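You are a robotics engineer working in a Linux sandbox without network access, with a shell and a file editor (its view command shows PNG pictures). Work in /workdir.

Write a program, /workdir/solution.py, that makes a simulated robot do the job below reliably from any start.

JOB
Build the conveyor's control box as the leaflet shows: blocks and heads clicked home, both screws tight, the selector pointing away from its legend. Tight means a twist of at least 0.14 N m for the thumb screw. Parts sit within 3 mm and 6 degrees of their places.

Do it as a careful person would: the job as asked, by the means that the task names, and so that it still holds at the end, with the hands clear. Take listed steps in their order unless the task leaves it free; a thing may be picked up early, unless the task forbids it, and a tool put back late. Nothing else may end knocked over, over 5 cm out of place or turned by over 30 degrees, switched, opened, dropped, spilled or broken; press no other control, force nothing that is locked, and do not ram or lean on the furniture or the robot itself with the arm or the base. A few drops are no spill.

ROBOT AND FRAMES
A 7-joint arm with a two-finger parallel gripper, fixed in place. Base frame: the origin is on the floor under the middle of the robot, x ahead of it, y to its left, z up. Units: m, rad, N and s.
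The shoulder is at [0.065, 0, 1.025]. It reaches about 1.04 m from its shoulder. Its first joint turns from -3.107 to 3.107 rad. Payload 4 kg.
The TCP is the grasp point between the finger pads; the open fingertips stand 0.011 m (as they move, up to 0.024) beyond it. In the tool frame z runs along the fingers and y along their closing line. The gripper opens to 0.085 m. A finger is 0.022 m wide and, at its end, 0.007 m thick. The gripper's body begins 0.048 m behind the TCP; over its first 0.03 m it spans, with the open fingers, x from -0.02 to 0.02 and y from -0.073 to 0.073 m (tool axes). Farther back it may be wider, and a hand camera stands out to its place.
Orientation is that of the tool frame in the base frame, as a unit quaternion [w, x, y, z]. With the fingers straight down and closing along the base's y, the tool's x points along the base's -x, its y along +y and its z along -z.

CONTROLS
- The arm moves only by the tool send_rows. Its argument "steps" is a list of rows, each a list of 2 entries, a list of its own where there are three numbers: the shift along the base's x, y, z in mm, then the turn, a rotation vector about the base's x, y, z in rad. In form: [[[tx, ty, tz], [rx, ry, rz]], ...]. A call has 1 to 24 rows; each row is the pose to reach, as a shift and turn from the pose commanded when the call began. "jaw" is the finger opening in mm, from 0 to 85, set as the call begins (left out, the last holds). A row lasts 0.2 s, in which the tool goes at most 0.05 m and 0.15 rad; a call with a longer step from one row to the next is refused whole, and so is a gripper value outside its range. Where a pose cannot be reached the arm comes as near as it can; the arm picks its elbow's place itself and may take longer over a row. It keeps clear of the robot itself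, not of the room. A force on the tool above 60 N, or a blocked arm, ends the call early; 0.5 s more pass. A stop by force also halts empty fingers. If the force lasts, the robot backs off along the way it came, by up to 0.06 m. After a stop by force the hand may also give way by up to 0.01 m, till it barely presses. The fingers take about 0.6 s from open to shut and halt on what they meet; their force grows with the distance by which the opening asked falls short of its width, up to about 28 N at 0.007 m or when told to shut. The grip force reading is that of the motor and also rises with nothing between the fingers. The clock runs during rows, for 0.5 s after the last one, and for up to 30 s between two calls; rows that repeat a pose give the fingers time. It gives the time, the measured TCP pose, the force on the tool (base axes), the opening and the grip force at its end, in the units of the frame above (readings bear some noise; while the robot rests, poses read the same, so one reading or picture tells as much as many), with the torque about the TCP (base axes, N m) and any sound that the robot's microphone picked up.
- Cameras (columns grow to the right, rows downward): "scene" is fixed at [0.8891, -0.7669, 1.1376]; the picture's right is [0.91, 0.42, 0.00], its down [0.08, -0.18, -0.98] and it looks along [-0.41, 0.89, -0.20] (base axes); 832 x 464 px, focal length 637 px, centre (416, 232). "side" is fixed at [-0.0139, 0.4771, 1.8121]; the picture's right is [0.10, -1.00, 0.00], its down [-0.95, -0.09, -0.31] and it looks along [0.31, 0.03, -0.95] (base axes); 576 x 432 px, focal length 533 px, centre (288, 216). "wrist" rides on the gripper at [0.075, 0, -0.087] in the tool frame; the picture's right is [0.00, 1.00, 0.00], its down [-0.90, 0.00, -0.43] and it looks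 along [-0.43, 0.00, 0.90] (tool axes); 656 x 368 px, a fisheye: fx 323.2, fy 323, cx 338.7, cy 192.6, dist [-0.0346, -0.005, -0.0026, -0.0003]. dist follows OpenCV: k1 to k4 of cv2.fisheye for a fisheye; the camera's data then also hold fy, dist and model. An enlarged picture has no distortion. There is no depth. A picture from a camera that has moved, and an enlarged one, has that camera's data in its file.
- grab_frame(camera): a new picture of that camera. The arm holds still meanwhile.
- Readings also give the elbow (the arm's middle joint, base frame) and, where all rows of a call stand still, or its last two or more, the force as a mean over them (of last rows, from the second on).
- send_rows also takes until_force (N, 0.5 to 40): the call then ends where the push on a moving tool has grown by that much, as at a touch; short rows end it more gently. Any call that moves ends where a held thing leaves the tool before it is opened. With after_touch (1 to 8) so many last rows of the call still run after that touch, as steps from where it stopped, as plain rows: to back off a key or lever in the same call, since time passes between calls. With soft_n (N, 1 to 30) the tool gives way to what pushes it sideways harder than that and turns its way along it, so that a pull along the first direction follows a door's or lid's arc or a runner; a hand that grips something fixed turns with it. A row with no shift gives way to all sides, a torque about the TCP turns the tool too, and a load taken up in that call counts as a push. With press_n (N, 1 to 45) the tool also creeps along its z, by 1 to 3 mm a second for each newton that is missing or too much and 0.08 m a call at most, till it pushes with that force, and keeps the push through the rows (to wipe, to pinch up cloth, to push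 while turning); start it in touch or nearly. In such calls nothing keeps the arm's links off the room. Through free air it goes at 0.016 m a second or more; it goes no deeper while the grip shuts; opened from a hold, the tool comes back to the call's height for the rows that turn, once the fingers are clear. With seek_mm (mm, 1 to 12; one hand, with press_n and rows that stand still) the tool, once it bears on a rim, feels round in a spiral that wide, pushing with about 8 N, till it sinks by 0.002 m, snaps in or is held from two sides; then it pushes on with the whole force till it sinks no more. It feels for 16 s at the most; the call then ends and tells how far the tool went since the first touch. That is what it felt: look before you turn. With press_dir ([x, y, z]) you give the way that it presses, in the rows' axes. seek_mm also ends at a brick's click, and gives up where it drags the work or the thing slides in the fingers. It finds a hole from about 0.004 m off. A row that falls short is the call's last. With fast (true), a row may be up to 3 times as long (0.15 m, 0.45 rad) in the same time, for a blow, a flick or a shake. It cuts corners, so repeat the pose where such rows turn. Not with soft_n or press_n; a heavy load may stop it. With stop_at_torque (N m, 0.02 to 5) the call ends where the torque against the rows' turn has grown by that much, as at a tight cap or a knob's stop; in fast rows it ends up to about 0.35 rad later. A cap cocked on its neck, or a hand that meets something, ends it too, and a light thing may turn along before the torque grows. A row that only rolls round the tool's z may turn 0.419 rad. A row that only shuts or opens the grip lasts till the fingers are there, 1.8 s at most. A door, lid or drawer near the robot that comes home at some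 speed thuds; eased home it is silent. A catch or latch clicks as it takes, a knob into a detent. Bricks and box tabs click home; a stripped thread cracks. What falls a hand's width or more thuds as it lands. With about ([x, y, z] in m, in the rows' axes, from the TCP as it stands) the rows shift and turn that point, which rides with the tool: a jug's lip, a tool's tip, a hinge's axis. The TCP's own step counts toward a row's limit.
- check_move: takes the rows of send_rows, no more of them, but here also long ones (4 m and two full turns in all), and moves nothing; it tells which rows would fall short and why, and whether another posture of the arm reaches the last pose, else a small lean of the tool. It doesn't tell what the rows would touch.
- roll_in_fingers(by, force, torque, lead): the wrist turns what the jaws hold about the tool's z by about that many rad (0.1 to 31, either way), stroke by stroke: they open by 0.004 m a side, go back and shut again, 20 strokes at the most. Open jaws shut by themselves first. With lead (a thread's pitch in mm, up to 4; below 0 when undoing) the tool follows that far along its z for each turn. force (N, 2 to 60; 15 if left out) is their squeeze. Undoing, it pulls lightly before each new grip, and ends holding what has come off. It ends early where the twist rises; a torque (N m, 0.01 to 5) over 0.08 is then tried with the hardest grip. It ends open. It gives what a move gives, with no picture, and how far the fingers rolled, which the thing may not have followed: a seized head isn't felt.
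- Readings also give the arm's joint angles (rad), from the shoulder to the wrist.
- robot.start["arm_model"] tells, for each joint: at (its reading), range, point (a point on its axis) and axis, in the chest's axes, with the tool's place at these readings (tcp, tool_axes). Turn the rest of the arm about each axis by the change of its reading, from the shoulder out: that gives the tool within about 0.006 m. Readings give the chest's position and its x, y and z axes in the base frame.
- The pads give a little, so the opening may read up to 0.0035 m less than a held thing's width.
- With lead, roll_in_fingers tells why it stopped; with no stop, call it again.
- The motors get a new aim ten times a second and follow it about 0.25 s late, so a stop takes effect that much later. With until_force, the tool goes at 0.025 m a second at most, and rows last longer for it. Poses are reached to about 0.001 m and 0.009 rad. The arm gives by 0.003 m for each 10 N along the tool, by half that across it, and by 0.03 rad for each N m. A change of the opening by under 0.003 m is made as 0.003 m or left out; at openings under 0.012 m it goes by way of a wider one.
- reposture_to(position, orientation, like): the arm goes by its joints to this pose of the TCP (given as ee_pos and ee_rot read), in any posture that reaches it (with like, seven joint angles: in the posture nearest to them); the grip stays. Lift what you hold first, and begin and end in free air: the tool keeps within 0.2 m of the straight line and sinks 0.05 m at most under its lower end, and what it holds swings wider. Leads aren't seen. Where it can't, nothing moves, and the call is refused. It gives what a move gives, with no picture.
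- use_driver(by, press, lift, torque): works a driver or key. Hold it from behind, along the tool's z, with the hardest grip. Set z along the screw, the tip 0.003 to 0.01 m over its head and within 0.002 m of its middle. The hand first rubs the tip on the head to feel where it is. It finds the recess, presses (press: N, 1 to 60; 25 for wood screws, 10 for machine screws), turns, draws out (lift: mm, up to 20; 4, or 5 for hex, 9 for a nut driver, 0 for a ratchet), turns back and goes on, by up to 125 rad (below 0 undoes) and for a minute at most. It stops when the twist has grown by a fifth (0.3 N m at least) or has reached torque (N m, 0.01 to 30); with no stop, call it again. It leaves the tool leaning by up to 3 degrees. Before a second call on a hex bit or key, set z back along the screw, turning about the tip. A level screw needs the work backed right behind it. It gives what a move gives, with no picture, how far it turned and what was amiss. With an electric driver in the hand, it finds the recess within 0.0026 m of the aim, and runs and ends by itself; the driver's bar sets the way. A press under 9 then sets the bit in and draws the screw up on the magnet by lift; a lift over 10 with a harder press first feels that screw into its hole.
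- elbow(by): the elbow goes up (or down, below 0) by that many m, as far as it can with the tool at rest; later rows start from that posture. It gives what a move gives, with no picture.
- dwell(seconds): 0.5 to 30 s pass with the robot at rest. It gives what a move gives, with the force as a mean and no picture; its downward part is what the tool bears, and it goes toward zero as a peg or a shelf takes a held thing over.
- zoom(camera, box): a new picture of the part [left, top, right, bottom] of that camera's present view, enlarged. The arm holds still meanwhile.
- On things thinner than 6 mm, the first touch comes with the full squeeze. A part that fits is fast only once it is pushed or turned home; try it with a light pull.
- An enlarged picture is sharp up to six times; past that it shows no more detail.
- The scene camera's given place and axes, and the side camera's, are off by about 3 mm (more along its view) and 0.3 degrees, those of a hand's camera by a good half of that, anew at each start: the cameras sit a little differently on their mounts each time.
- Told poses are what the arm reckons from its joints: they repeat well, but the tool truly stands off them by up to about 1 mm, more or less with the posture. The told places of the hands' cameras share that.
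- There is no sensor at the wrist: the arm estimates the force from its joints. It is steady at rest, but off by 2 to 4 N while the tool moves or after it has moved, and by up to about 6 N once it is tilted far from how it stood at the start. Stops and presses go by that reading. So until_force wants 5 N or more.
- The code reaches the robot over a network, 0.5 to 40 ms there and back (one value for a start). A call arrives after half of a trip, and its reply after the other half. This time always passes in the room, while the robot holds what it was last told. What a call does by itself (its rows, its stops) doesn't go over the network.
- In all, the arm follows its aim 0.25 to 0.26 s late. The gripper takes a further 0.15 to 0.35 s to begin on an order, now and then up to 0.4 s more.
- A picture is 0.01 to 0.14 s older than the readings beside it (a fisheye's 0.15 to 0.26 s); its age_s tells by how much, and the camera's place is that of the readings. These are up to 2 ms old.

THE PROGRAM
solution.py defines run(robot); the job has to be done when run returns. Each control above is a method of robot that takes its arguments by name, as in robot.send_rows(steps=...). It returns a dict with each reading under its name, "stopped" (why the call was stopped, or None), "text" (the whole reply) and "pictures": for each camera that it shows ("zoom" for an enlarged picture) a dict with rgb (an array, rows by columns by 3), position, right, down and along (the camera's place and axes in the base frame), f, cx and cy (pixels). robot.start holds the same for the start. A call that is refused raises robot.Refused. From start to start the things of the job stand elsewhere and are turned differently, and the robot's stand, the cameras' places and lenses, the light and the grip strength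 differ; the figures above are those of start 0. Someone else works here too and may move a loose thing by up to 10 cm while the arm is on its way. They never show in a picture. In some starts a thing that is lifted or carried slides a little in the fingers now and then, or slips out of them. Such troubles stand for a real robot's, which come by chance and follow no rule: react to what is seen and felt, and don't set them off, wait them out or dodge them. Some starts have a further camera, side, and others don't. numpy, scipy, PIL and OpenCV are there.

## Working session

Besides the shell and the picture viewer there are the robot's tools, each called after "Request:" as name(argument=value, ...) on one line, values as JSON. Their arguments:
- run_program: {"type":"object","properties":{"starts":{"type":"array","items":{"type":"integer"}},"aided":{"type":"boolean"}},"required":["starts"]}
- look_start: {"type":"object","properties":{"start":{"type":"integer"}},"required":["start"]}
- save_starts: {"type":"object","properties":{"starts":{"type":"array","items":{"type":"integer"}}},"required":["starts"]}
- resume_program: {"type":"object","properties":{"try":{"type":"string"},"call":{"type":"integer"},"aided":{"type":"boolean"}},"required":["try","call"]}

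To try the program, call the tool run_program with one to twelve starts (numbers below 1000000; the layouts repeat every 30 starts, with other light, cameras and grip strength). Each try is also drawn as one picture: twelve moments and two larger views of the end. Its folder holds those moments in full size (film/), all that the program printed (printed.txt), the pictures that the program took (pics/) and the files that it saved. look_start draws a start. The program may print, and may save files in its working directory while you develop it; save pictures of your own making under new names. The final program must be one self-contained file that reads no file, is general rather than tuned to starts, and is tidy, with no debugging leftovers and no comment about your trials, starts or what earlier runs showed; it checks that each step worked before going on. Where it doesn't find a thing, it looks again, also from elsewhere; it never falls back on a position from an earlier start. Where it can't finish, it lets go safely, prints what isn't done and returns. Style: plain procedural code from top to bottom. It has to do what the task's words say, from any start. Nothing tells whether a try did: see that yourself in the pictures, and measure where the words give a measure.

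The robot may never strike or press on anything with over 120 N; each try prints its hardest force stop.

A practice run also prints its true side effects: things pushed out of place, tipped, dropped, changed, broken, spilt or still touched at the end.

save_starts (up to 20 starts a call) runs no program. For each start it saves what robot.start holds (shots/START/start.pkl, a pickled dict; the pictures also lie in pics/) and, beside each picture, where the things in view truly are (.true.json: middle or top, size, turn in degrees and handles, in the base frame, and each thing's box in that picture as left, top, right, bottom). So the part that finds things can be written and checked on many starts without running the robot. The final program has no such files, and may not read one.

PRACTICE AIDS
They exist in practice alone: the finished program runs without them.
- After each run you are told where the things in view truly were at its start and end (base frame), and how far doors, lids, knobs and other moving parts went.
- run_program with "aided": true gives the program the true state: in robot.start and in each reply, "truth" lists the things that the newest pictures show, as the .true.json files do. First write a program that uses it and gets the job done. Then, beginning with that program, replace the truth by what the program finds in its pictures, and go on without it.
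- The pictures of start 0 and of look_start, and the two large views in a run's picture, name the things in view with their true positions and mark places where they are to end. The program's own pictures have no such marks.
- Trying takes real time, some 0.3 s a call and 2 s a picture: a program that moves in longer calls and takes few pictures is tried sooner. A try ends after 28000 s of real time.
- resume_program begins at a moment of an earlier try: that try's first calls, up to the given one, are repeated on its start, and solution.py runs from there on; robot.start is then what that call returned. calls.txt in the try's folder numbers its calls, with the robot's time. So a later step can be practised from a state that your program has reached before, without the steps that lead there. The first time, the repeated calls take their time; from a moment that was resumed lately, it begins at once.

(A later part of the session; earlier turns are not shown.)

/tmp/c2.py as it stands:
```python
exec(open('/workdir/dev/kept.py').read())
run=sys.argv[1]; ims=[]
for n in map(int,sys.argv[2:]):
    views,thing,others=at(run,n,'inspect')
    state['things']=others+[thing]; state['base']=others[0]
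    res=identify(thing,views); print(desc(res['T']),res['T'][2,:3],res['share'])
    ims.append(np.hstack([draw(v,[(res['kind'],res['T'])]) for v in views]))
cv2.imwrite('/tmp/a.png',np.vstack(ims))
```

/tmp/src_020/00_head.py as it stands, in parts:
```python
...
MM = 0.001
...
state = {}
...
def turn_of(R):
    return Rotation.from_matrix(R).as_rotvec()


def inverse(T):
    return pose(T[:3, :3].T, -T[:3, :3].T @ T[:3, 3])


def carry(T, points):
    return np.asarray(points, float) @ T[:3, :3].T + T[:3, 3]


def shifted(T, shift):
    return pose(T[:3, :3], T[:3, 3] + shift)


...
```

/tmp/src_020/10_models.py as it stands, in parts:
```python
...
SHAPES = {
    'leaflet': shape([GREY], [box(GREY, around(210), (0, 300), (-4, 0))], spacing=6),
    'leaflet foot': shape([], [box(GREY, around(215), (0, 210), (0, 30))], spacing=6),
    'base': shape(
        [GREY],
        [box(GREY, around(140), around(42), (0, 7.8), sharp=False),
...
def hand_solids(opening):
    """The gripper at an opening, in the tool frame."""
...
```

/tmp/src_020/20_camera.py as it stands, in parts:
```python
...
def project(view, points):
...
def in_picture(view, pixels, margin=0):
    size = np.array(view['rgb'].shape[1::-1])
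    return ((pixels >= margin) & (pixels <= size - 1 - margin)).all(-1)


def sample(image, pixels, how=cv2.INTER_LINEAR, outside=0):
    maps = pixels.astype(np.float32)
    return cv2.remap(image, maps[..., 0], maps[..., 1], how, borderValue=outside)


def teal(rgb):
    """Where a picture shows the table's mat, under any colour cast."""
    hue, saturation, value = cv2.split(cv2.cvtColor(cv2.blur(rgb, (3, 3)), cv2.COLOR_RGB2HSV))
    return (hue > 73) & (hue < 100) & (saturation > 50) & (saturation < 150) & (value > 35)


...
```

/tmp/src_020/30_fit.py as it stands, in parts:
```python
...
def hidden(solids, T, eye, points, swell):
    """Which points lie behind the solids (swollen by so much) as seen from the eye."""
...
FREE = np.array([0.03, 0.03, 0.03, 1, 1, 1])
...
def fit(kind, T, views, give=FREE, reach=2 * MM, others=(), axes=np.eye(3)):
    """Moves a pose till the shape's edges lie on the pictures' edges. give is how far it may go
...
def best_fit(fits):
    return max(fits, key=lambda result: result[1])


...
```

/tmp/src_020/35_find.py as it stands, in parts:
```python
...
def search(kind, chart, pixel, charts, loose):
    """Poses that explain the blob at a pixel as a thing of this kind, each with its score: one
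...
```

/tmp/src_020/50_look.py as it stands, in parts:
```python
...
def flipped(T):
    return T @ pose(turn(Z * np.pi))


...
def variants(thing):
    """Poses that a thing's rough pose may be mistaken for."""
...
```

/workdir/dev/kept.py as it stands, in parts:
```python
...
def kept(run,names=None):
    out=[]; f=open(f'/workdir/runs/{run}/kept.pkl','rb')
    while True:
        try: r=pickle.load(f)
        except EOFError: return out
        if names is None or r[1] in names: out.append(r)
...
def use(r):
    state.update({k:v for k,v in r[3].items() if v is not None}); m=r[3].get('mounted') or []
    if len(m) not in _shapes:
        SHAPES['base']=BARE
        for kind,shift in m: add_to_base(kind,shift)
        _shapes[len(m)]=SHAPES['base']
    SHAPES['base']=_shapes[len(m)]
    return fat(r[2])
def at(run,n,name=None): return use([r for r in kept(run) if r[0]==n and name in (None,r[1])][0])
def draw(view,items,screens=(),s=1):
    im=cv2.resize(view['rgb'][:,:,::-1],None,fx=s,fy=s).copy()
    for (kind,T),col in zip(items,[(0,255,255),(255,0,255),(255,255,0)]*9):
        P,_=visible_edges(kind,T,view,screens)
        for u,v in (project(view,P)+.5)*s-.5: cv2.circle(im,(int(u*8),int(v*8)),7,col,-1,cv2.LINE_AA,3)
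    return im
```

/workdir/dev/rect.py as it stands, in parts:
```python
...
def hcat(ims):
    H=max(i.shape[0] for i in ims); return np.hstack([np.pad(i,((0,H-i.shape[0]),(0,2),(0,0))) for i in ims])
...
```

View /tmp/a.png

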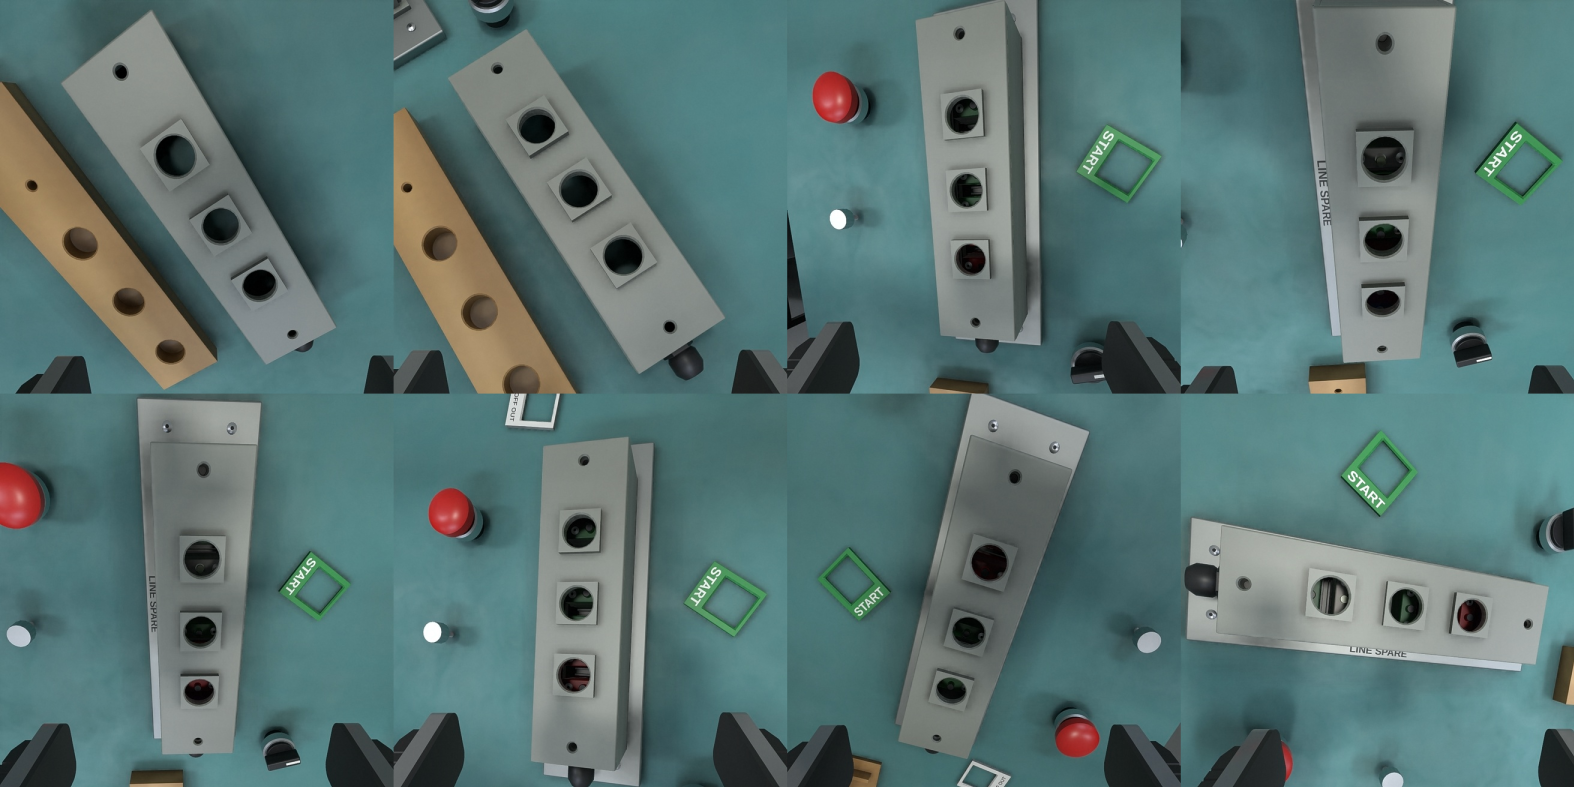

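```bash
cd /workdir; export OPENBLAS_NUM_THREADS=1; cat > /tmp/c9.py <<'E'
exec(open('/workdir/dev/kept.py').read())
import glob
def note(*a): pass
GL=np.stack(np.meshgrid(np.arange(113,130,2),(-4,0,4),[28]),-1).reshape(-1,3)*MM
def ends(T,views):
    out=[]
    for F in (T,flipped(T)):
        vals=[]
        for v in views:
            P=carry(F,GL); eye=v['camera'][:3,3]; px=project(v,P)
            ok=in_picture(v,px)&~hidden(SHAPES['cover']['solids'][1:],F,eye,P,2*MM)&~hidden(hand_solids(v['gap']),v['tool'],eye,P,2*MM)
            if ok.any(): vals+=list(sample(v['rgb'],px[None,ok])[0].max(1)/np.median(v['rgb'][teal(v['rgb'])],0).max())
        out.append('%2d %s'%(len(vals),np.percentile(vals,[20,50,80]).round(2) if vals else ''))
    return sorted(out,key=lambda s:s[3:])
for run in sorted(glob.glob('/workdir/runs/020_*')+glob.glob('/workdir/runs/019_*')):
    run=run.split('/')[-1]
    for r in [r for r in kept(run,['inspect']) if r[2][1]['kind']=='cover'][:4]:
        views,thing,others=use(r)
        T,s=best_fit([fit('cover',T,views,FREE*(1,1,1,.1,.1,1),3*MM) for T in variants(thing)[:5]])
        print(run[1:3],run[9:],r[0],round(s,2),'z%.0f'%(T[2,3]*1000),*ends(T,views))
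E
python3 /tmp/c9.py | paste - - | column -t -s$'\t'
```

```text
bash: column: command not found
```

```bash
cd /workdir; export OPENBLAS_NUM_THREADS=1; python3 /tmp/c9.py | tr -s ' ' | paste - -
```

```text
19 10 232 0.55 z740 24 [0.33 0.39 0.51] 12 [0.68 0.69 0.73]	19 10 253 0.7 z752 24 [0.31 0.41 0.49] 14 [1.15 1.2 1.24]
19 14 211 0.77 z740 24 [0.33 0.48 0.59] 18 [0.71 0.73 0.75]	19 14 231 0.51 z741 18 [0.36 0.47 0.61] 6 [0.37 0.37 0.38]
19 14 253 0.37 z742 24 [0.27 0.37 0.51] 18 [0.72 0.75 0.77]	19 16 280 0.74 z740 21 [0.25 0.37 0.63] 18 [0.51 0.58 0.65]
19 16 298 0.74 z740 15 [0.35 0.37 0.4 ] 18 [0.44 0.48 0.61]	19 16 327 0.61 z752 21 [0.17 0.27 0.31] 18 [1.04 1.07 1.12]
19 18 341 0.64 z740 21 [0.24 0.33 0.41] 9 [0.84 0.85 0.85]	19 18 365 0.75 z752 0 15 [0.29 0.4 0.56]
19 19 341 0.78 z740 24 [0.33 0.44 0.51] 9 [0.47 0.48 0.49]	19 19 366 0.71 z752 27 [0.39 0.44 0.62] 3 [0.57 0.58 0.59]
19 2 224 0.73 z740 24 [0.27 0.39 0.48] 12 [0.35 0.38 0.41]	19 2 245 0.7 z752 21 [0.31 0.41 0.67] 15 [0.54 0.57 0.62]
19 25 285 0.7 z740 15 [0.29 0.34 0.51] 12 [0.93 0.94 0.96]	19 25 308 0.67 z752 24 [0.26 0.38 0.57] 18 [0.99 1.07 1.14]
19 26 206 0.73 z740 0 21 [0.3 0.4 0.67]	19 26 233 0.65 z752 24 [0.13 0.24 0.29] 12 [1.03 1.03 1.04]
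19 28 209 0.75 z739 9 [0.32 0.42 0.61] 18 [0.82 0.85 0.88]	19 28 214 0.81 z740 21 [0.35 0.45 0.61] 18 [0.64 0.69 0.73]
19 28 235 0.08 z741 18 [0.42 0.59 0.69] 18 [0.91 0.94 0.95]	19 28 265 0.69 z740 6 [0.38 0.6 0.68] 27 [0.4 0.52 0.63]
19 33 210 0.74 z740 18 [0.29 0.41 0.51] 9 [0.94 0.95 0.95]	19 33 233 0.73 z752 18 [0.29 0.39 0.48] 6 [1.46 1.46 1.46]
19 5 232 0.65 z739 24 [0.24 0.32 0.38] 12 [1.02 1.04 1.05]	19 5 262 0.58 z753 24 [0.16 0.25 0.3 ] 5 [1.67 1.69 1.69]
19 7 309 0.7 z740 21 [0.35 0.48 0.56] 18 [0.75 0.83 0.87]	19 7 332 0.63 z752 24 [0.32 0.37 0.45] 18 [0.99 1.01 1.06]
20 11 214 0.68 z740 24 [0.34 0.43 0.63] 15 [0.71 0.75 0.77]	20 11 236 0.72 z752 0 24 [0.32 0.42 0.52]
20 12 216 0.65 z740 21 [0.3 0.43 0.63] 6 [0.7 0.71 0.74]	20 12 239 0.73 z752 24 [0.32 0.42 0.58] 18 [1.03 1.05 1.06]
20 13 294 0.82 z740 24 [0.28 0.4 0.48] 10 [0.45 0.49 0.52]	20 13 306 0.12 z739 24 [1.01 1.02 1.04] 12 [1.12 1.14 1.14]
20 13 338 0.71 z740 18 [0.28 0.35 0.48] 9 [0.68 0.69 0.71]	20 13 360 0.73 z752 18 [0.27 0.31 0.45] 14 [1.33 1.34 1.35]
20 14 207 0.77 z740 24 [0.32 0.46 0.58] 18 [0.74 0.76 0.77]	20 14 231 0.27 z739 18 [0.42 0.45 0.58] 12 [0.58 0.62 0.66]
20 14 262 0.7 z740 18 [0.39 0.5 0.6 ] 12 [0.81 0.85 0.87]	20 14 290 0.68 z752 24 [0.29 0.41 0.59] 18 [0.57 0.61 0.66]
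20 15 207 0.68 z740 15 [0.3 0.42 0.57] 18 [0.75 0.77 0.8 ]	20 15 228 0.54 z752 21 [0.3 0.38 0.64] 18 [0.9 0.91 0.93]
20 16 367 0.75 z740 21 [0.28 0.37 0.64] 18 [0.57 0.64 0.71]	20 16 389 0.55 z752 21 [0.21 0.27 0.33] 18 [1.06 1.08 1.09]
20 17 239 0.75 z740 18 [0.38 0.49 0.61] 10 [0.61 0.65 0.67]	20 17 265 0.7 z752 24 [0.29 0.43 0.52] 18 [0.57 0.58 0.6 ]
20 20 212 0.83 z740 24 [0.24 0.3 0.35] 18 [0.82 0.84 0.87]	20 20 237 0.69 z753 24 [0.3 0.33 0.43] 9 [1.02 1.06 1.07]
20 21 219 0.74 z740 0 21 [0.72 0.75 0.79]	20 21 223 0.71 z740 19 [0.3 0.39 0.61] 15 [0.75 0.78 0.81]
20 21 246 0.63 z752 21 [0.29 0.4 0.69] 15 [0.65 0.67 0.71]	20 49 225 0.83 z740 24 [0.37 0.51 0.59] 10 [0.48 0.5 0.51]
20 49 248 0.74 z752 27 [0.4 0.49 0.64] 3 [0.61 0.63 0.64]	20 6 213 0.57 z742 21 [0.32 0.39 0.52] 18 [0.72 0.74 0.75]
20 6 239 0.59 z752 24 [0.29 0.4 0.58] 18 [0.58 0.59 0.72]	20 6 263 0.73 z752 0 18 [0.29 0.38 0.56]
20 6 291 0.76 z752 0 18 [0.29 0.39 0.57]	20 8 251 0.69 z740 18 [0.38 0.47 0.53] 12 [0.81 0.84 0.87]
20 8 271 0.72 z753 0 18 [0.28 0.33 0.5 ]	20 8 293 0.65 z752 24 [0.33 0.5 0.64] 5 [1.32 1.32 1.33]
```

```bash
cd /workdir; export OPENBLAS_NUM_THREADS=1; python3 - <<'E'
s=open('/tmp/c9.py').read()
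s=s.replace("vals+=list(sample(v['rgb'],px[None,ok])[0].max(1)/np.median(v['rgb'][teal(v['rgb'])],0).max())","vals+=list((sample(cv2.blur(v['rgb'],(3,3)),px[None,ok])[0]+8.)/(state['mat colour']+8))")
s=s.replace("out.append('%2d %s'%(len(vals),np.percentile(vals,[20,50,80]).round(2) if vals else ''))","vals=np.array(vals).reshape(-1,3); red=np.log(vals[:,0]/vals[:,1]); g=(red>0.17)&(vals[:,1]<0.55); out.append((int(2*g.sum()-len(g)),'%.2f/%.2f'%(np.median(red),np.median(vals[:,1])) if len(g) else '-'))")
s=s.replace("sorted(out,key=lambda s:s[3:])","[x for o in sorted(out)[::-1] for x in o]").replace("[:4]:","[:9]:")
open('/tmp/c9.py','w').write(s)
E
python3 /tmp/c9.py | tr -s ' ' | paste - - -
```

```text
19 10 232 0.55 z740 14 0.31/0.42 -12 -0.00/0.70	19 10 253 0.7 z752 12 0.37/0.48 -14 0.34/1.27	19 14 211 0.77 z740 -2 0.34/0.59 -18 0.10/0.90
19 14 231 0.51 z741 8 0.36/0.46 -6 0.06/0.42	19 14 253 0.37 z742 14 0.35/0.43 -18 0.15/0.83	19 16 280 0.74 z740 5 0.35/0.42 -18 0.02/0.60
19 16 298 0.74 z740 2 0.35/0.51 -15 0.01/0.40	19 16 327 0.61 z752 21 0.37/0.31 -18 0.38/0.93	19 18 341 0.64 z740 21 0.30/0.38 -9 0.01/0.78
19 18 365 0.75 z752 5 0.36/0.49 0 -	19 19 341 0.78 z740 18 0.34/0.44 -9 0.01/0.52	19 19 366 0.71 z752 5 0.31/0.48 -3 -0.07/0.62
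19 2 224 0.73 z740 18 0.33/0.42 -12 -0.01/0.50	19 2 245 0.7 z752 9 0.36/0.47 -15 0.35/0.69	19 25 285 0.7 z740 9 0.30/0.38 -12 -0.01/0.84
19 25 308 0.67 z752 10 0.35/0.39 -18 0.34/1.18	19 26 206 0.73 z740 1 0.34/0.50 0 -	19 26 233 0.65 z752 24 0.35/0.29 -12 0.37/1.03
19 28 209 0.75 z739 3 0.29/0.47 -18 -0.02/0.96	19 28 214 0.81 z740 7 0.35/0.46 -18 0.01/0.70	19 28 235 0.08 z741 -16 0.10/0.61 -18 0.04/0.93
19 28 265 0.69 z740 2 0.34/0.51 -21 0.08/0.46	19 28 269 0.71 z740 8 0.34/0.42 -11 0.05/0.40	19 28 293 0.65 z752 15 0.35/0.36 0 -
19 33 210 0.74 z740 12 0.34/0.44 -9 -0.07/0.99	19 33 233 0.73 z752 18 0.39/0.38 -6 0.36/1.45	19 5 232 0.65 z739 2 0.34/0.54 -12 0.03/1.49
19 5 262 0.58 z753 24 0.36/0.30 -5 0.36/1.57	19 7 309 0.7 z740 17 0.34/0.45 -18 0.01/0.85	19 7 332 0.63 z752 18 0.37/0.43 -18 0.35/1.08
20 11 214 0.68 z740 6 0.34/0.47 -15 -0.01/0.80	20 11 236 0.72 z752 16 0.38/0.40 0 -	20 12 216 0.65 z740 15 0.36/0.39 -6 0.01/0.60
20 12 239 0.73 z752 6 0.33/0.52 -18 0.32/1.14	20 13 294 0.82 z740 12 0.37/0.50 -10 0.07/0.66	20 13 306 0.12 z739 -12 0.37/1.13 -24 0.08/1.05
20 13 338 0.71 z740 14 0.36/0.32 -9 0.03/0.57	20 13 360 0.73 z752 18 0.36/0.33 -14 0.34/1.41	20 14 207 0.77 z740 -2 0.33/0.60 -18 0.10/0.95
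20 14 231 0.27 z739 10 0.37/0.47 -12 0.02/0.64	20 14 262 0.7 z740 12 0.37/0.42 -12 0.03/0.73	20 14 290 0.68 z752 4 0.36/0.47 -18 0.35/0.69
20 15 207 0.68 z740 3 0.33/0.49 -18 0.01/0.86	20 15 228 0.54 z752 7 0.34/0.45 -18 0.33/0.91	20 16 367 0.75 z740 3 0.36/0.42 -18 0.05/0.79
20 16 389 0.55 z752 17 0.37/0.35 -18 0.36/0.97	20 17 239 0.75 z740 -2 0.37/0.60 -10 0.02/0.88	20 17 265 0.7 z752 16 0.38/0.43 -18 0.37/0.66
20 20 212 0.83 z740 16 0.37/0.46 -18 0.06/1.20	20 20 237 0.69 z753 24 0.37/0.34 -9 0.35/0.90	20 21 219 0.74 z740 0 - -21 0.11/0.98
20 21 223 0.71 z740 7 0.37/0.41 -15 0.11/0.83	20 21 246 0.63 z752 9 0.34/0.40 -15 0.34/0.73	20 49 225 0.83 z740 8 0.37/0.52 -10 0.02/0.55
20 49 248 0.74 z752 5 0.33/0.50 -3 -0.06/0.70	20 6 213 0.57 z742 11 0.34/0.45 -18 0.05/0.79	20 6 239 0.59 z752 12 0.35/0.42 -18 0.34/0.66
20 6 263 0.73 z752 14 0.32/0.39 0 -	20 6 291 0.76 z752 8 0.33/0.43 0 -	20 6 313 0.6 z752 2 0.34/0.52 0 -
20 6 333 0.76 z752 14 0.33/0.38 0 -	20 6 360 0.72 z752 2 0.31/0.51 -1 0.02/0.87	20 6 364 0.76 z752 8 0.32/0.46 -21 0.34/1.17
20 6 389 0.68 z752 12 0.36/0.45 -24 0.37/1.24	20 8 251 0.69 z740 -10 0.37/0.62 -12 0.03/1.21	20 8 271 0.72 z753 16 0.35/0.35 0 -
20 8 293 0.65 z752 2 0.36/0.52 -5 0.36/1.39		
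```

```bash
cd /workdir; grep -n -B12 -A16 "fell short of its goal" runs/020_start20/log.txt | cut -d- -f2- | cut -c1-190 | grep -v "^[0-9]* survey"; echo; awk '/==== step 14/,/==== step 15/' runs/020_start12/log.txt | cut -c1-170; grep -h "base \[" runs/020_start20/log.txt | grep identify | cut -c1-60
```

```text
488 elbow [ 1.7   0.49  1.18  1.84 -0.55  1.13 -0.82] [0.0431, 0.2009, 1.3941]
490 identify base [310.9 329.2 740.5] yaw 132.0 tilt 0.0 0.71
491 elbow [ 2.44  0.85  1.25  2.15 -1.06  0.55 -0.72] [-0.1779, 0.2159, 1.2971]
494 elbow [ 1.87  0.96  0.77  1.3  -0.35  1.34 -1.23] [-0.0352, 0.333, 1.2642]
496 identify yellow plate [203.3 456.2 745.5] yaw -58.5 tilt 0.0 0.25
496    searched [('yellow plate', '[219.3 425.6 750.5] yaw -148.4 tilt 18.1', 0.8, 1177), ('yellow plate', '[219.6 425.4 748.4] yaw -148.2 tilt 12.2', 0.76, 1162), ('yellow plate', '[203.3 4
500 identify yellow plate [219.2 425.9 751.2] yaw -148.1 tilt 19.0 0.89
500 seated? [ 85.2   3.5 -55.3] yaw 79.9 tilt 19.0
500 plan 1.19 width 40/54 lean 0.33 roll 0.71 [141.9 510.4 740.9] yaw -148.7 tilt 0.0
503 before grip [0.08 0.8  0.  ] 0.88
506 gripped 40.0 40.8 [-0.3, -1.5, 1.8] [-0.25  0.32 -0.03]
508 travel fell short [0.01 0.  ] [1.148, 0.848, -0.471, 1.546, 0.468, 0.859, 0.328]
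230:511 MISHAP the arm fell short of its goal
512 travel fell short [0.01 0.02] [1.408, 0.789, -0.016, 1.566, 0.0, 0.771, 0.707]
524 identify base [304.1 338.3 740.3] yaw 131.5 tilt 0.0 0.7
528 identify yellow plate [134.8 524.2 740.7] yaw 31.5 tilt 0.0 0.5
528    searched [('yellow plate', '[134.9 524.1 740.6] yaw -148.5 tilt 0.0', 0.78, 1432), ('yellow plate', '[134.9 524.1 740.6] yaw -148.5 tilt 0.0', 0.78, 1432), ('yellow plate', '[134.8 52
528 seated? [203.3   3.5 -65.7] yaw 80.0 tilt 0.0
528 plan 1.05 width 47/61 lean 0.0 roll -0.89 False
530 before grip [-0.38  0.18  0.  ] 0.89
538 table touch [-1.03 -0.53] [-0.9, -2.3, 1.0] True
539 gripped 46.7 40.8 [-0.2, 0.9, 3.0] [ 0.31  0.5  -1.26]
542 in hand [-0.11 -0.   -1.1 ] -3.3 0.43 0.43 moved 2.3
542 base [ 0.15 -0.08] -0.04 0.73 2
544 in hand [ 0.9  -0.   -1.77] 5.4 0.57 0.42 moved 3.8
544 base [-0.04 -0.12] -0.0 0.74 2
546 in hand [-0.02  0.   -0.17] -0.5 0.54 0.54 moved 0.3
546 base [-0.13  0.04] -0.02 0.71 2
551 touch [-0.15 -0.99  4.81] [-0.2, -2.1, 0.4]

527 ==== step 14 selector head real 2051 s cpu 258 s clock 1124.8
531 identify selector head [556.1 306.4 739.9] yaw -131.3 tilt 0.2 0.82
531 seated? [130.5 -99.8 -56.7] yaw -165.1 tilt 0.2
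531 plan 0.88 width 33/47 lean 0.0 roll 0.03 False
533 before grip [-0.22  0.05 -0.  ] 0.72
536 gripped 32.7 29.2 [-2.1, -1.3, 2.6] [-0.08  0.    0.1 ]
539 elbow [ 0.32  0.68 -0.7   1.72  0.54  0.94  2.24] [0.312, 0.0748, 1.354]
541 in hand [0.67 0.   3.61] 0.6 0.54 0.42 moved 3.8
541 base [0.07 0.14] -0.07 0.76 2
543 in hand [1.42 0.   0.38] 3.9 0.56 0.56 moved 1.8
543 base [ 0.15 -0.05] -0.02 0.8 2
545 in hand [ 0.16 -0.   -0.57] 0.5 0.57 0.57 moved 0.7
545 base [ 0.13 -0.33] -0.02 0.78 2
550 touch [ 0.22 -0.29  6.45] [-2.1, -0.3, 1.3]
551 pressed {} [0.32 0.01 0.75] [-4.6, -5.3, 24.0] 0
552 pressed {'seek_mm': 2} [ 0.42 -0.29  1.05] [0.5, -1.0, 5.0] 0
555 in hand [ 0.23  0.   -0.55] 0.7 0.57 0.57 moved 0.7
555 base [0.02 0.35] -0.01 0.8 2
558 touch [ 0.3  -0.49  4.35] [-0.8, -1.5, -2.9]
559 pressed {} [ 0.3  -0.19  0.95] [-3.4, -5.9, 23.3] 0
560 pressed {'seek_mm': 2} [ 0.3  -0.39  1.05] [-0.9, -0.2, 6.3] 0
563 in hand [ 0.25  0.   -0.13] 0.7 0.55 0.55 moved 0.4
563 base [ 0.06 -0.03] 0.02 0.8 2
565 touch [ 0.54 -0.3   3.05] [-0.3, -1.5, 1.2]
566 pressed {} [ 1.34  0.1  -2.55] [-4.3, -6.0, 22.3] 1
570 ==== step 15 mushroom head real 2425 s cpu 286 s clock 1246.4
241 identify base [310.4 329.2 740.4] yaw 132.0 tilt 0.0 0.7
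490 identify base [310.9 329.2 740.5] yaw 132.0 tilt 0.0 0.7
524 identify base [304.1 338.3 740.3] yaw 131.5 tilt 0.0 0.7
```

```bash
cd /workdir; awk '/==== step 10/,/==== step 11/' runs/020_start16/log.txt | cut -c1-200 | grep -v "^[0-9]* survey\|elbow\|identify base"
```

```text
554 ==== step 10 green plate real 2738 s cpu 436 s clock 1297.1
559 identify green plate [154.  527.3 741. ] yaw -8.5 tilt 0.0 0.81
559 seated? [158.7 110.4 -64.3] yaw -140.0 tilt 0.7
559 plan 1.02 width 47/61 lean 0.0 roll -1.54 False
561 before grip [ 0.01  0.05 -0.  ] 0.84
565 table touch [-1.   -0.13] [-3.0, -1.1, 0.9] True
566 gripped 46.9 23.6 [-1.0, -1.1, 1.8] [ 0.09  0.33 -1.33]
568    > [] stopped in row 21: the held thing left the tool; the commanded pose is now the measured on
568 MISHAP stopped in row 21: the held thing left the tool; the commanded pose is now the measured one
582 identify green plate [302.2 498.3 810.7] yaw 12.2 tilt 0.0 0.17
582    searched [('green plate', '[277.4 516.2 739.6] yaw -48.6 tilt 0.0', 0.64, 483), ('button head', '[288.6 525.3 778.5] yaw -91.2 tilt 76.5', 0.47, 883), ('button head', '[288.2 525.7 777.7] yaw 1
587 identify green plate [279.7 514.1 741.8] yaw -48.5 tilt 5.0 0.8
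587 seated? [ 66.   24.3 -63.9] yaw -179.9 tilt 5.0
587 MISHAP the green plate cannot be grasped
596 identify green plate [279.3 513.9 739. ] yaw -48.5 tilt 0.0 0.72
596 seated? [ 65.7  24.9 -66.8] yaw -180.0 tilt 0.0
596 MISHAP the green plate cannot be grasped
627 identify green plate [264.2 501.7 754.1] yaw 128.3 tilt 64.7 0.43
627    searched [('green plate', '[266.1 502.1 757.1] yaw 131.6 tilt 64.0', 0.75, 1026), ('green plate', '[279.5 513.8 740.3] yaw -48.5 tilt 0.0', 0.66, 349), ('green plate', '[264.2 501.7 754.1] yaw 
627 seated? [ 65.5  43.3 -48.8] yaw 0.2 tilt 63.2
627 plan 3.02 width 40/54 lean 0.35 roll -0.57 [170.2 506.7 743.1] yaw -108.6 tilt 9.7
630 before grip [-0.11  0.42 -0.  ] 0.78
635 gripped 40.1 23.5 [-0.6, -0.1, -2.3] [ 0.17  0.43 -0.44]
639 in hand [-0.22 -0.   -0.39] 0.7 0.75 0.75 moved 0.8
641 touch [-0.63  0.01  0.22] [-0.2, -2.1, -0.4]
648 identify green plate [169.4 506.9 740.6] yaw -109.1 tilt 0.0 0.76
648 seated? [133.  112.9 -64.6] yaw 119.5 tilt 0.8
648 plan 1.05 width 47/61 lean 0.0 roll -0.13 False
650 before grip [-0.05 -0.06 -0.  ] 0.86
654 table touch [-0.79 -0.11] [-3.7, -1.2, -0.6] True
655 gripped 46.9 23.6 [-2.9, -4.0, 0.3] [ 0.1   0.72 -1.14]
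660 in hand [-0.14  0.    0.1 ] -4.2 0.6 0.6 moved 1.6
660 base [ 0.06 -0.31] 0.04 0.53 17
662 in hand [ 0.07  0.   -0.88] 0.4 0.59 0.59 moved 1.0
662 base [-0.04  0.15] -0.05 0.65 2
667 touch [ 0.38 -0.07  1.02] [-1.6, -1.9, 0.4]
671 base [-0.28  0.02] 0.03 0.76 2
671 seen at [ 0.  -0.   0.5] yaw -0.0 tilt 0.5 0.9
671 seated? [ 0.  -0.   0.5] yaw -0.0 tilt 0.5
671 ==== step 11 white plate real 3809 s cpu 1097 s clock 1669.1
```

```bash
cd /workdir; export OPENBLAS_NUM_THREADS=1; sed -n '504,518p' runs/020_start20/trace.txt | cut -c1-200; sed -n '470,482p' runs/020_start20/log.txt | head -0; python3 /tmp/c2.py 020_start20 500 | cut -c1-100; cp /tmp/a.png /tmp/b1.png; python3 /tmp/c2.py 020_start16 587 | cut -c1-100; python3 -c "
import cv2,numpy as np
cv2.imwrite('/tmp/a.png',cv2.resize(np.hstack([cv2.imread('/tmp/b1.png'),cv2.imread('/tmp/a.png')]),None,fx=.65,fy=.65,interpolation=cv2.INTER_AREA))"
```

```text
504 send_rows 3 {} [0.2052, 0.4429, 0.7986] [-0.7, -0.3, 1.7] 0.0545 [1.211, 0.848, -0.36, 1.546, 0.579, 1.108, 0.278] [] None
505 send_rows 5 {'until_force': 10} [0.2116, 0.436, 0.7703] [0.3, -1.7, 0.2] 0.0545 [1.206, 0.887, -0.34, 1.583, 0.609, 1.037, 0.26] [] None
506 send_rows 2 {'jaw': 0.0} [0.2116, 0.436, 0.7704] [-0.3, -1.5, 1.8] 0.04 [1.206, 0.885, -0.34, 1.583, 0.609, 1.037, 0.26] [] None
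507 send_rows 5 {} [0.2134, 0.4351, 0.7881] [2.3, -3.8, -10.8] 0.04 [1.189, 0.852, -0.356, 1.583, 0.593, 1.063, 0.284] [] None
508 send_rows 15 {} [0.1368, 0.5173, 0.7933] [-0.5, -3.2, 15.1] 0.04 [1.148, 0.848, -0.471, 1.546, 0.468, 0.859, 0.328] [] None
509 send_rows 9 {} [0.1373, 0.5156, 0.9531] [1.5, -2.2, 1.0] 0.04 [1.107, 0.646, -0.562, 1.353, 0.349, 1.243, 0.428] [] None
510 reposture_to 0 {'position': [0.13897831462215415, 0.5151453923288906, 0.9531], 'orientation': [0.0001344568732010591, 0.4898571888951582, 0.8718026787646874, -7.554996966418318e-05], 'like': [1.41
511 send_rows 9 {} [0.1364, 0.5173, 0.792] [-2.2, -4.0, 17.4] 0.04 [1.419, 0.784, -0.003, 1.567, 0.003, 0.782, 0.696] [] None
512 send_rows 6 {} [0.1354, 0.5198, 0.7901] [-6.0, 0.1, 26.2] 0.04 [1.408, 0.789, -0.016, 1.566, 0.0, 0.771, 0.707] [] None
513 send_rows 9 {} [0.1413, 0.5125, 0.9449] [0.6, -0.3, -0.1] 0.04 [1.412, 0.583, 0.0, 1.386, 0.003, 1.182, 0.705] [] None
514 reposture_to 0 {'position': [0.13897815452877946, 0.5151452945537572, 0.9449], 'orientation': [0.00013455748977019843, 0.48869431755778053, 0.8724550648602406, -7.53706216904382e-05], 'like': [1.4
515 send_rows 9 {} [0.1385, 0.5162, 0.7894] [0.0, -0.7, 11.5] 0.04 [1.415, 0.791, -0.003, 1.566, 0.003, 0.784, 0.7] [] None
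516 send_rows 24 {'until_force': 6} [0.1365, 0.5193, 0.7865] [0.5, -1.4, -0.1] 0.04 [1.414, 0.794, -0.01, 1.569, 0.007, 0.764, 0.696] [] stopped in row 3: the force on the tool changed by as much as w
517 send_rows 2 {} [0.1367, 0.5193, 0.787] [0.4, -1.5, -0.1] 0.04 [1.414, 0.794, -0.01, 1.569, 0.007, 0.766, 0.696] [] None
518 send_rows 2 {'jaw': 48.0} [0.1367, 0.5193, 0.787] [0.5, -1.2, 0.1] 0.0488 [1.414, 0.792, -0.01, 1.569, 0.007, 0.766, 0.696] [] None
identify yellow plate [219.21 425.93 751.12] yaw -148.19 tilt 18.8 0.85
[219.21 425.93 751.12] yaw -148.19 tilt 18.8 [-0.052  0.319  0.946] 0.8496027693591748
identify green plate [279.61 514.06 741.05] yaw -48.65 tilt 3.9 0.76
[279.61 514.06 741.05] yaw -48.65 tilt 3.9 [0.001 0.067 0.998] 0.7572888428820785
```

View /tmp/a.png

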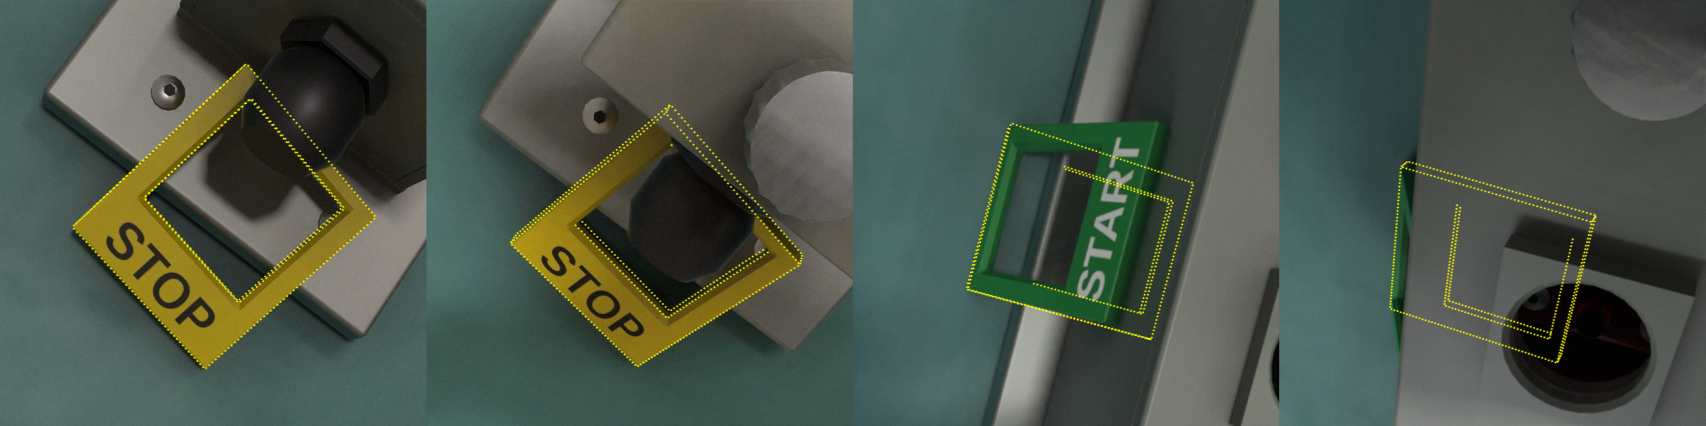

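```bash
cd /workdir; export OPENBLAS_NUM_THREADS=1; cat > /tmp/c10.py <<'E'
exec(open('/workdir/dev/kept.py').read())
import glob
ims=[]
for run,n in [('020_start12',541),('020_start12',545),('020_start12',563)]:
    view,held,base=at(run,n,'held'); hand=view['tool']; T=hand@held['H']
    give=np.array([3*MM,0.3*MM,3*MM,0.1,0.3,0.3])
    F,s=best_fit([fit(held['kind'],shifted(T,hand[:3,:3]@(x*MM,0,z*MM)),[view],give,1*MM,axes=hand[:3,:3]) for x in (-2,0,2) for z in (-3,0,3,6)])
    H=inverse(hand)@F; print(((H-held['H'])[:3,3]*1000).round(1),np.degrees(turn_of(H[:3,:3]@held['H'][:3,:3].T)).round(1),round(s,2), held['H'][:3,3]*1000)
    u,v=project(view,carry(T,Z*0.025)).astype(int)
    ims.append(np.vstack([im[max(v*2-260,0):v*2+260,u*2-260:u*2+260] for im in (draw(view,[(held['kind'],T)],s=2),draw(view,[(held['kind'],F)],s=2))]))
cv2.imwrite('/tmp/a.png',hcat(ims))
E
python3 /tmp/c10.py
```

```text
[2.2 0.1 0.1] [ 0.3 -0.1  4.7] 0.75 [ 0.192  0.    39.151]
[ 0.1  0.  -3.2] [ 0.1 -3.5  4.5] 0.76 [ 2.282  0.001 43.136]
[ 0.3 -0.1 -2.6] [ 1.  -2.9  4.6] 0.72 [ 2.282  0.001 43.136]
```

View /tmp/a.png

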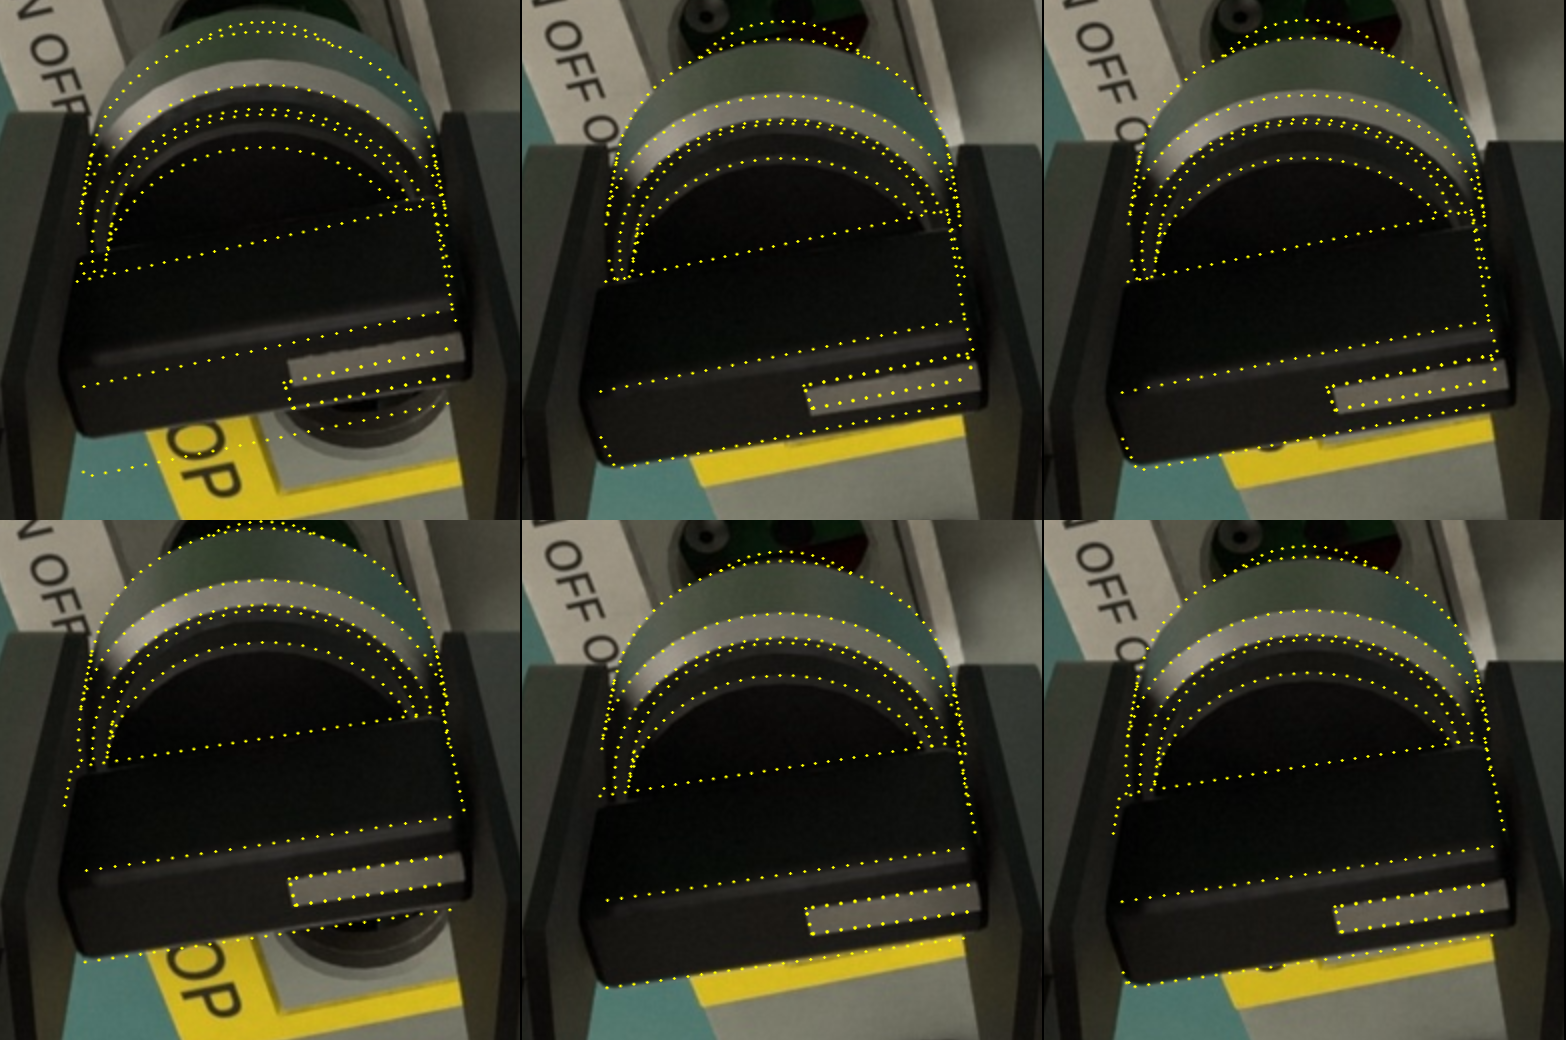

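```bash
cd /workdir; export OPENBLAS_NUM_THREADS=1; cat > /tmp/c11.py <<'E'
exec(open('/workdir/dev/kept.py').read())
import glob,re
def note(*a): pass
out=[]
for run in sys.argv[2:]:
    log=open(f'/workdir/runs/{run}/log.txt').read().splitlines()
    for r in kept(run,['held']):
        n=r[0]; i=[k for k,l in enumerate(log) if l.startswith(f'{n} in hand')][0]
        if not any('gripped' in l for l in [l for l in log[:i] if 'gripped' in l or 'in hand' in l][-1:]): continue
        view,held,base=use(r); kind=held['kind']; hand=view['tool']; T=hand@held['H']
        give=np.array([3*MM,0.3*MM,3*MM,0.0005,0.3,0.3 if kind=='selector head' else 0.0005])
        fits=[fit(kind,shifted(T,hand[:3,:3]@(x*MM,0,z*MM)),[view],give,1*MM,axes=hand[:3,:3]) for x in (-2,0,2) for z in (-2,0,2,5,8)]
        rows=[]
        for F,s in fits:
            H=inverse(hand)@F; m=SHAPES[kind]['middle']
            rows.append(np.r_[(carry(H,m)-carry(held['H'],m))*1000,np.degrees(turn_of(H[:3,:3]@held['H'][:3,:3].T))[1:],s])
        j=i
        while j<len(log) and not re.search('====|gripped|MISHAP',log[j]): j+=1
        out.append((run,n,kind,held['width'],np.array(rows),log[i:j]))
pickle.dump(out,open(sys.argv[1],'wb'))
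E
cd runs; python3 /tmp/c11.py /tmp/h1.pkl 020_start1* & python3 /tmp/c11.py /tmp/h2.pkl 020_start[2468]*; wait; cd ..; cat > /tmp/c12.py <<'E'
import pickle,numpy as np,re
np.set_printoptions(precision=1,suppress=True,linewidth=200)
out=pickle.load(open('/tmp/h1.pkl','rb'))+pickle.load(open('/tmp/h2.pkl','rb'))
import collections
by=collections.defaultdict(list)
for run,n,kind,w,rows,log in out:
    b=rows[rows[:,5].argmax()]; by[kind.replace('green ','').replace('red ','').replace('white ','').replace('yellow ','')].append(b)
for k,v in by.items():
    v=np.array(v); print(k,len(v),'median',np.median(v,0).round(2).tolist(),'mad',(1.48*np.median(abs(v-np.median(v,0)),0)).round(2).tolist())
for run,n,kind,w,rows,log in out:
    b=rows[rows[:,5].argmax()]
    if kind.endswith('head') and any('touch' in l for l in log):
        pr=[re.search(r'\[\s*(\S+)\s+(\S+)\s+(\S+)\s*\]',l).group(3)+('!' if l.endswith(' 1') else '') for l in log if 'pressed' in l or ' touch' in l]
        print(run[9:],n,kind[:3],b[:5],'%.2f'%b[5],'| used',re.sub(r'\s+',' ',log[0].split('hand')[1].split('moved')[0]),'|',*pr)
E
python3 /tmp/c12.py
```

```text
block 65 median [-2.19, -0.15, 3.28, 1.24, -0.0, 0.72] mad [1.5, 0.14, 1.65, 0.92, 0.0, 0.05]
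lamp block 12 median [-1.94, -0.07, 2.85, 1.38, -0.0, 0.65] mad [1.27, 0.07, 1.29, 0.77, 0.0, 0.07]
terminal block 13 median [-1.33, -0.07, 2.51, 0.78, -0.0, 0.73] mad [1.88, 0.23, 1.38, 1.0, 0.0, 0.11]
cover 21 median [-0.05, -0.08, -0.28, 0.09, -0.0, 0.57] mad [0.73, 0.37, 0.49, 0.5, 0.0, 0.07]
screw 24 median [0.7, -0.04, -0.56, -0.12, 0.0, 0.69] mad [1.34, 0.14, 1.34, 0.64, 0.0, 0.2]
plate 48 median [-0.05, -0.04, -0.21, -0.18, 0.0, 0.73] mad [1.01, 0.51, 0.71, 0.49, 0.0, 0.08]
button head 13 median [-0.23, -0.33, 0.34, -0.42, -0.0, 0.78] mad [0.7, 0.43, 0.72, 0.31, 0.0, 0.08]
selector head 11 median [0.31, 0.07, -0.19, -0.32, 0.01, 0.73] mad [1.18, 0.32, 0.4, 0.66, 1.74, 0.03]
mushroom head 14 median [0.14, -0.13, -0.28, 0.33, -0.0, 0.79] mad [0.44, 0.36, 0.85, 0.31, 0.0, 0.09]
11 504 but [ 0.9 -0.4 -0.5  0.6 -0. ] 0.61 | used  [ 0.12 -0. 0.39] 0.5 0.51 0.51  | 6.75 -0.05!
11 527 sel [ 1.5 -0.3 -0.5 -0.3  1.2] 0.73 | used  [ 0.8 -0. 2.04] 2.2 0.58 0.58  | 5.67 -1.73!
11 553 mus [ 0.4 -0.4 -0.5  0.5  0. ] 0.65 | used  [ 3.31 -0. -2.75] 2.5 0.53 0.46  | 13.05 1.95!
12 515 but [-0.8 -0.4  2.5 -1.6 -0. ] 0.59 | used  [ 0.77 -0. 1.58] 3.3 0.48 0.48  | 6.9 -0.9!
12 541 sel [ 2.3  0.2  0.  -0.2  4.3] 0.75 | used  [0.67 0. 3.61] 0.6 0.54 0.42  | 6.45 0.75 1.05 4.35 0.95 1.05 3.05 -2.55!
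12 583 mus [ 1.9 -0.2 -2.1  0.2 -0. ] 0.54 | used  [ 0.03 -0. 1.39] 0.0 0.41 0.41  | 7.96 1.06!
13 656 but [ 0.  -0.6  0.5 -2.  -0. ] 0.80 | used  [-3.74 -0. 2.71] -5.1 0.54 0.54  | -2.25
13 678 but [ 0.4  0.3  0.3 -0.5  0. ] 0.83 | used  [-0.18 0. 0.75] -0.8 0.71 0.71  | 8.38 0.48!
13 700 sel [-0.  -0.3 -0.2 -0.4  0. ] 0.75 | used  [-0.18 -0. -0.29] -0.5 0.63 0.63  | 5.68 0.28!
13 723 mus [ 0.1  0.   0.1  0.3 -0. ] 0.84 | used  [0.11 0. 0.24] 0.3 0.84 0.84  | 10.01 0.71!
14 576 but [-0.4  0.3 -0.3 -0.8 -0. ] 0.73 | used  [ 0.21 0. -0.11] 0.9 0.62 0.62  | 5.71 0.11!
14 600 sel [ 0.3 -0.1 -0.7 -0.8  1.5] 0.72 | used  [ 0.15 -0. 0.06] 0.4 0.68 0.68  | 9.48 -0.22!
14 626 mus [0.  0.1 0.1 0.6 0. ] 0.79 | used  [0.23 0. 0.1 ] 0.6 0.76 0.76  | 6.79 0.09!
15 552 but [ 1.2 -0.5 -0.1 -0.3  0. ] 0.78 | used  [-2.13 -0. 3.14] -2.6 0.6 0.5  | 9.58 6.58 4.68 7.68 7.48 5.68 8.96 8.66 5.56 -2.32
15 599 but [ 0.5 -0.5 -0.7 -0.4  0. ] 0.71 | used  [-0. -0. -0.1] -0.0 0.49 0.49  | 5.45 0.35!
15 627 sel [ 1.4  0.1 -0.1  0.7 -0.5] 0.77 | used  [ 0.75 -0. 2.64] 2.5 0.66 0.66  | 3.73 -2.77!
15 652 mus [ 2.3 -0.1 -2.1 -0.2  0. ] 0.51 | used  [-0.15 -0. 1.65] -0.4 0.42 0.42  | 10.02 2.62 3.12 7.05 0.85!
16 731 but [-1.2 -0.3  1.4 -0.1 -0. ] 0.55 | used  [ 0.21 -0. -0.18] 0.9 0.47 0.47  | 11.25 0.25!
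16 753 sel [ 1.5 -0.2  0.1  0.1 -2. ] 0.72 | used  [ 1.27 -0. 2.77] 3.5 0.61 0.61  | 6.74 -2.86!
16 822 mus [ 0.5 -0.4  2.4  0.7 -0. ] 0.67 | used  [-0.01 -0. 3.12] -0.0 0.44 0.44  | 9.91 4.11 4.11 9.21 3.91 4.41 10.44 1.44!
17 520 but [-0.5  0.2  0.3 -0.4  0. ] 0.81 | used  [ 0.08 0. -0.04] 0.4 0.72 0.72  | 7.78 0.18!
17 546 sel [-0.1 -0.4 -0.4 -0.7  1.3] 0.72 | used  [-0.25 -0. -0.77] -0.7 0.59 0.59  | 7.67 0.17!
17 569 mus [-0.1 -0.2  0.7  0.2 -0. ] 0.81 | used  [ 0.03 -0. 0.52] 0.1 0.77 0.77  | 9.74 0.74!
20 569 but [-0.1  0.1  1.4 -0.8 -0. ] 0.83 | used  [-0.16 0. 1.19] -0.7 0.79 0.79  | 7.51 1.61!
20 593 sel [-0.5  0.3 -0.8 -1.2 -1.8] 0.66 | used  [-0.59 0. -1.82] -1.6 0.57 0.57  | 9.63 1.93!
20 614 mus [-0.1  0.3 -0.2  0.3  0. ] 0.83 | used  [ 0.04 0. -0.43] 0.1 0.64 0.64  | 7.63 0.13!
49 651 but [-0.5  0.2  0.3 -0.3 -0. ] 0.78 | used  [0.21 0. 0.04] 0.9 0.7 0.7  | 8.77 0.97!
49 671 sel [-1.9  0.1  0.4 -0.2 -0.2] 0.75 | used  [ 0.11 -0. -1.7 ] 0.3 0.54 0.54  | 11.07 2.07!
49 694 mus [-0.5  0.3 -0.3  0.6 -0. ] 0.79 | used  [ 0.25 0. -1.13] 0.7 0.66 0.66  | 9.38 0.18!
6 664 but [-0.7  0.   0.8 -0.6 -0. ] 0.82 | used  [ 0.06 0. -0.03] 0.3 0.8 0.8  | 6.79 1.09!
6 684 sel [ 0.7  0.2 -1.6 -0.9  0.7] 0.76 | used  [ 0. 0. -0.28] 0.0 0.68 0.68  | 6.73 -0.17!
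6 704 mus [-0.4 -0.1  0.4  0.2 -0. ] 0.87 | used  [ 0.19 -0. -0.14] 0.5 0.81 0.81  | 7.81 4.61 5.01 9.51 0.91!
8 578 but [-0.2 -0.4  0.6 -0.4  0. ] 0.70 | used  [ 0.04 -0. 0.33] 0.2 0.52 0.52  | 6.62 0.72!
8 601 sel [ 0.   0.4  0.4  0.2 -0.7] 0.70 | used  [0.06 0. 0.27] 0.2 0.6 0.6  | 8.51 1.21!
8 623 mus [ 0.8 -0.4 -0.8 -0.1 -0. ] 0.65 | used  [-7.23 -0. 0.88] -13.0 0.52 0.45  | -3.68
8 726 mus [ 0.5  0.2 -1.   4.  -0. ] 0.74 | used  [-1.46 0. 1.38] 5.4 0.73 0.73  | 0.44
8 749 mus [ 0.2  0.2  0.1 -0.5  0. ] 0.86 | used  [-0.04 0. -0.72] -1.3 0.68 0.68  | 0.44
8 820 mus [ 0.  -0.3 -0.9  0.3 -0. ] 0.80 | used  [ 0.07 -0. -0.94] 0.2 0.71 0.71  | 8.76 -0.54!
```

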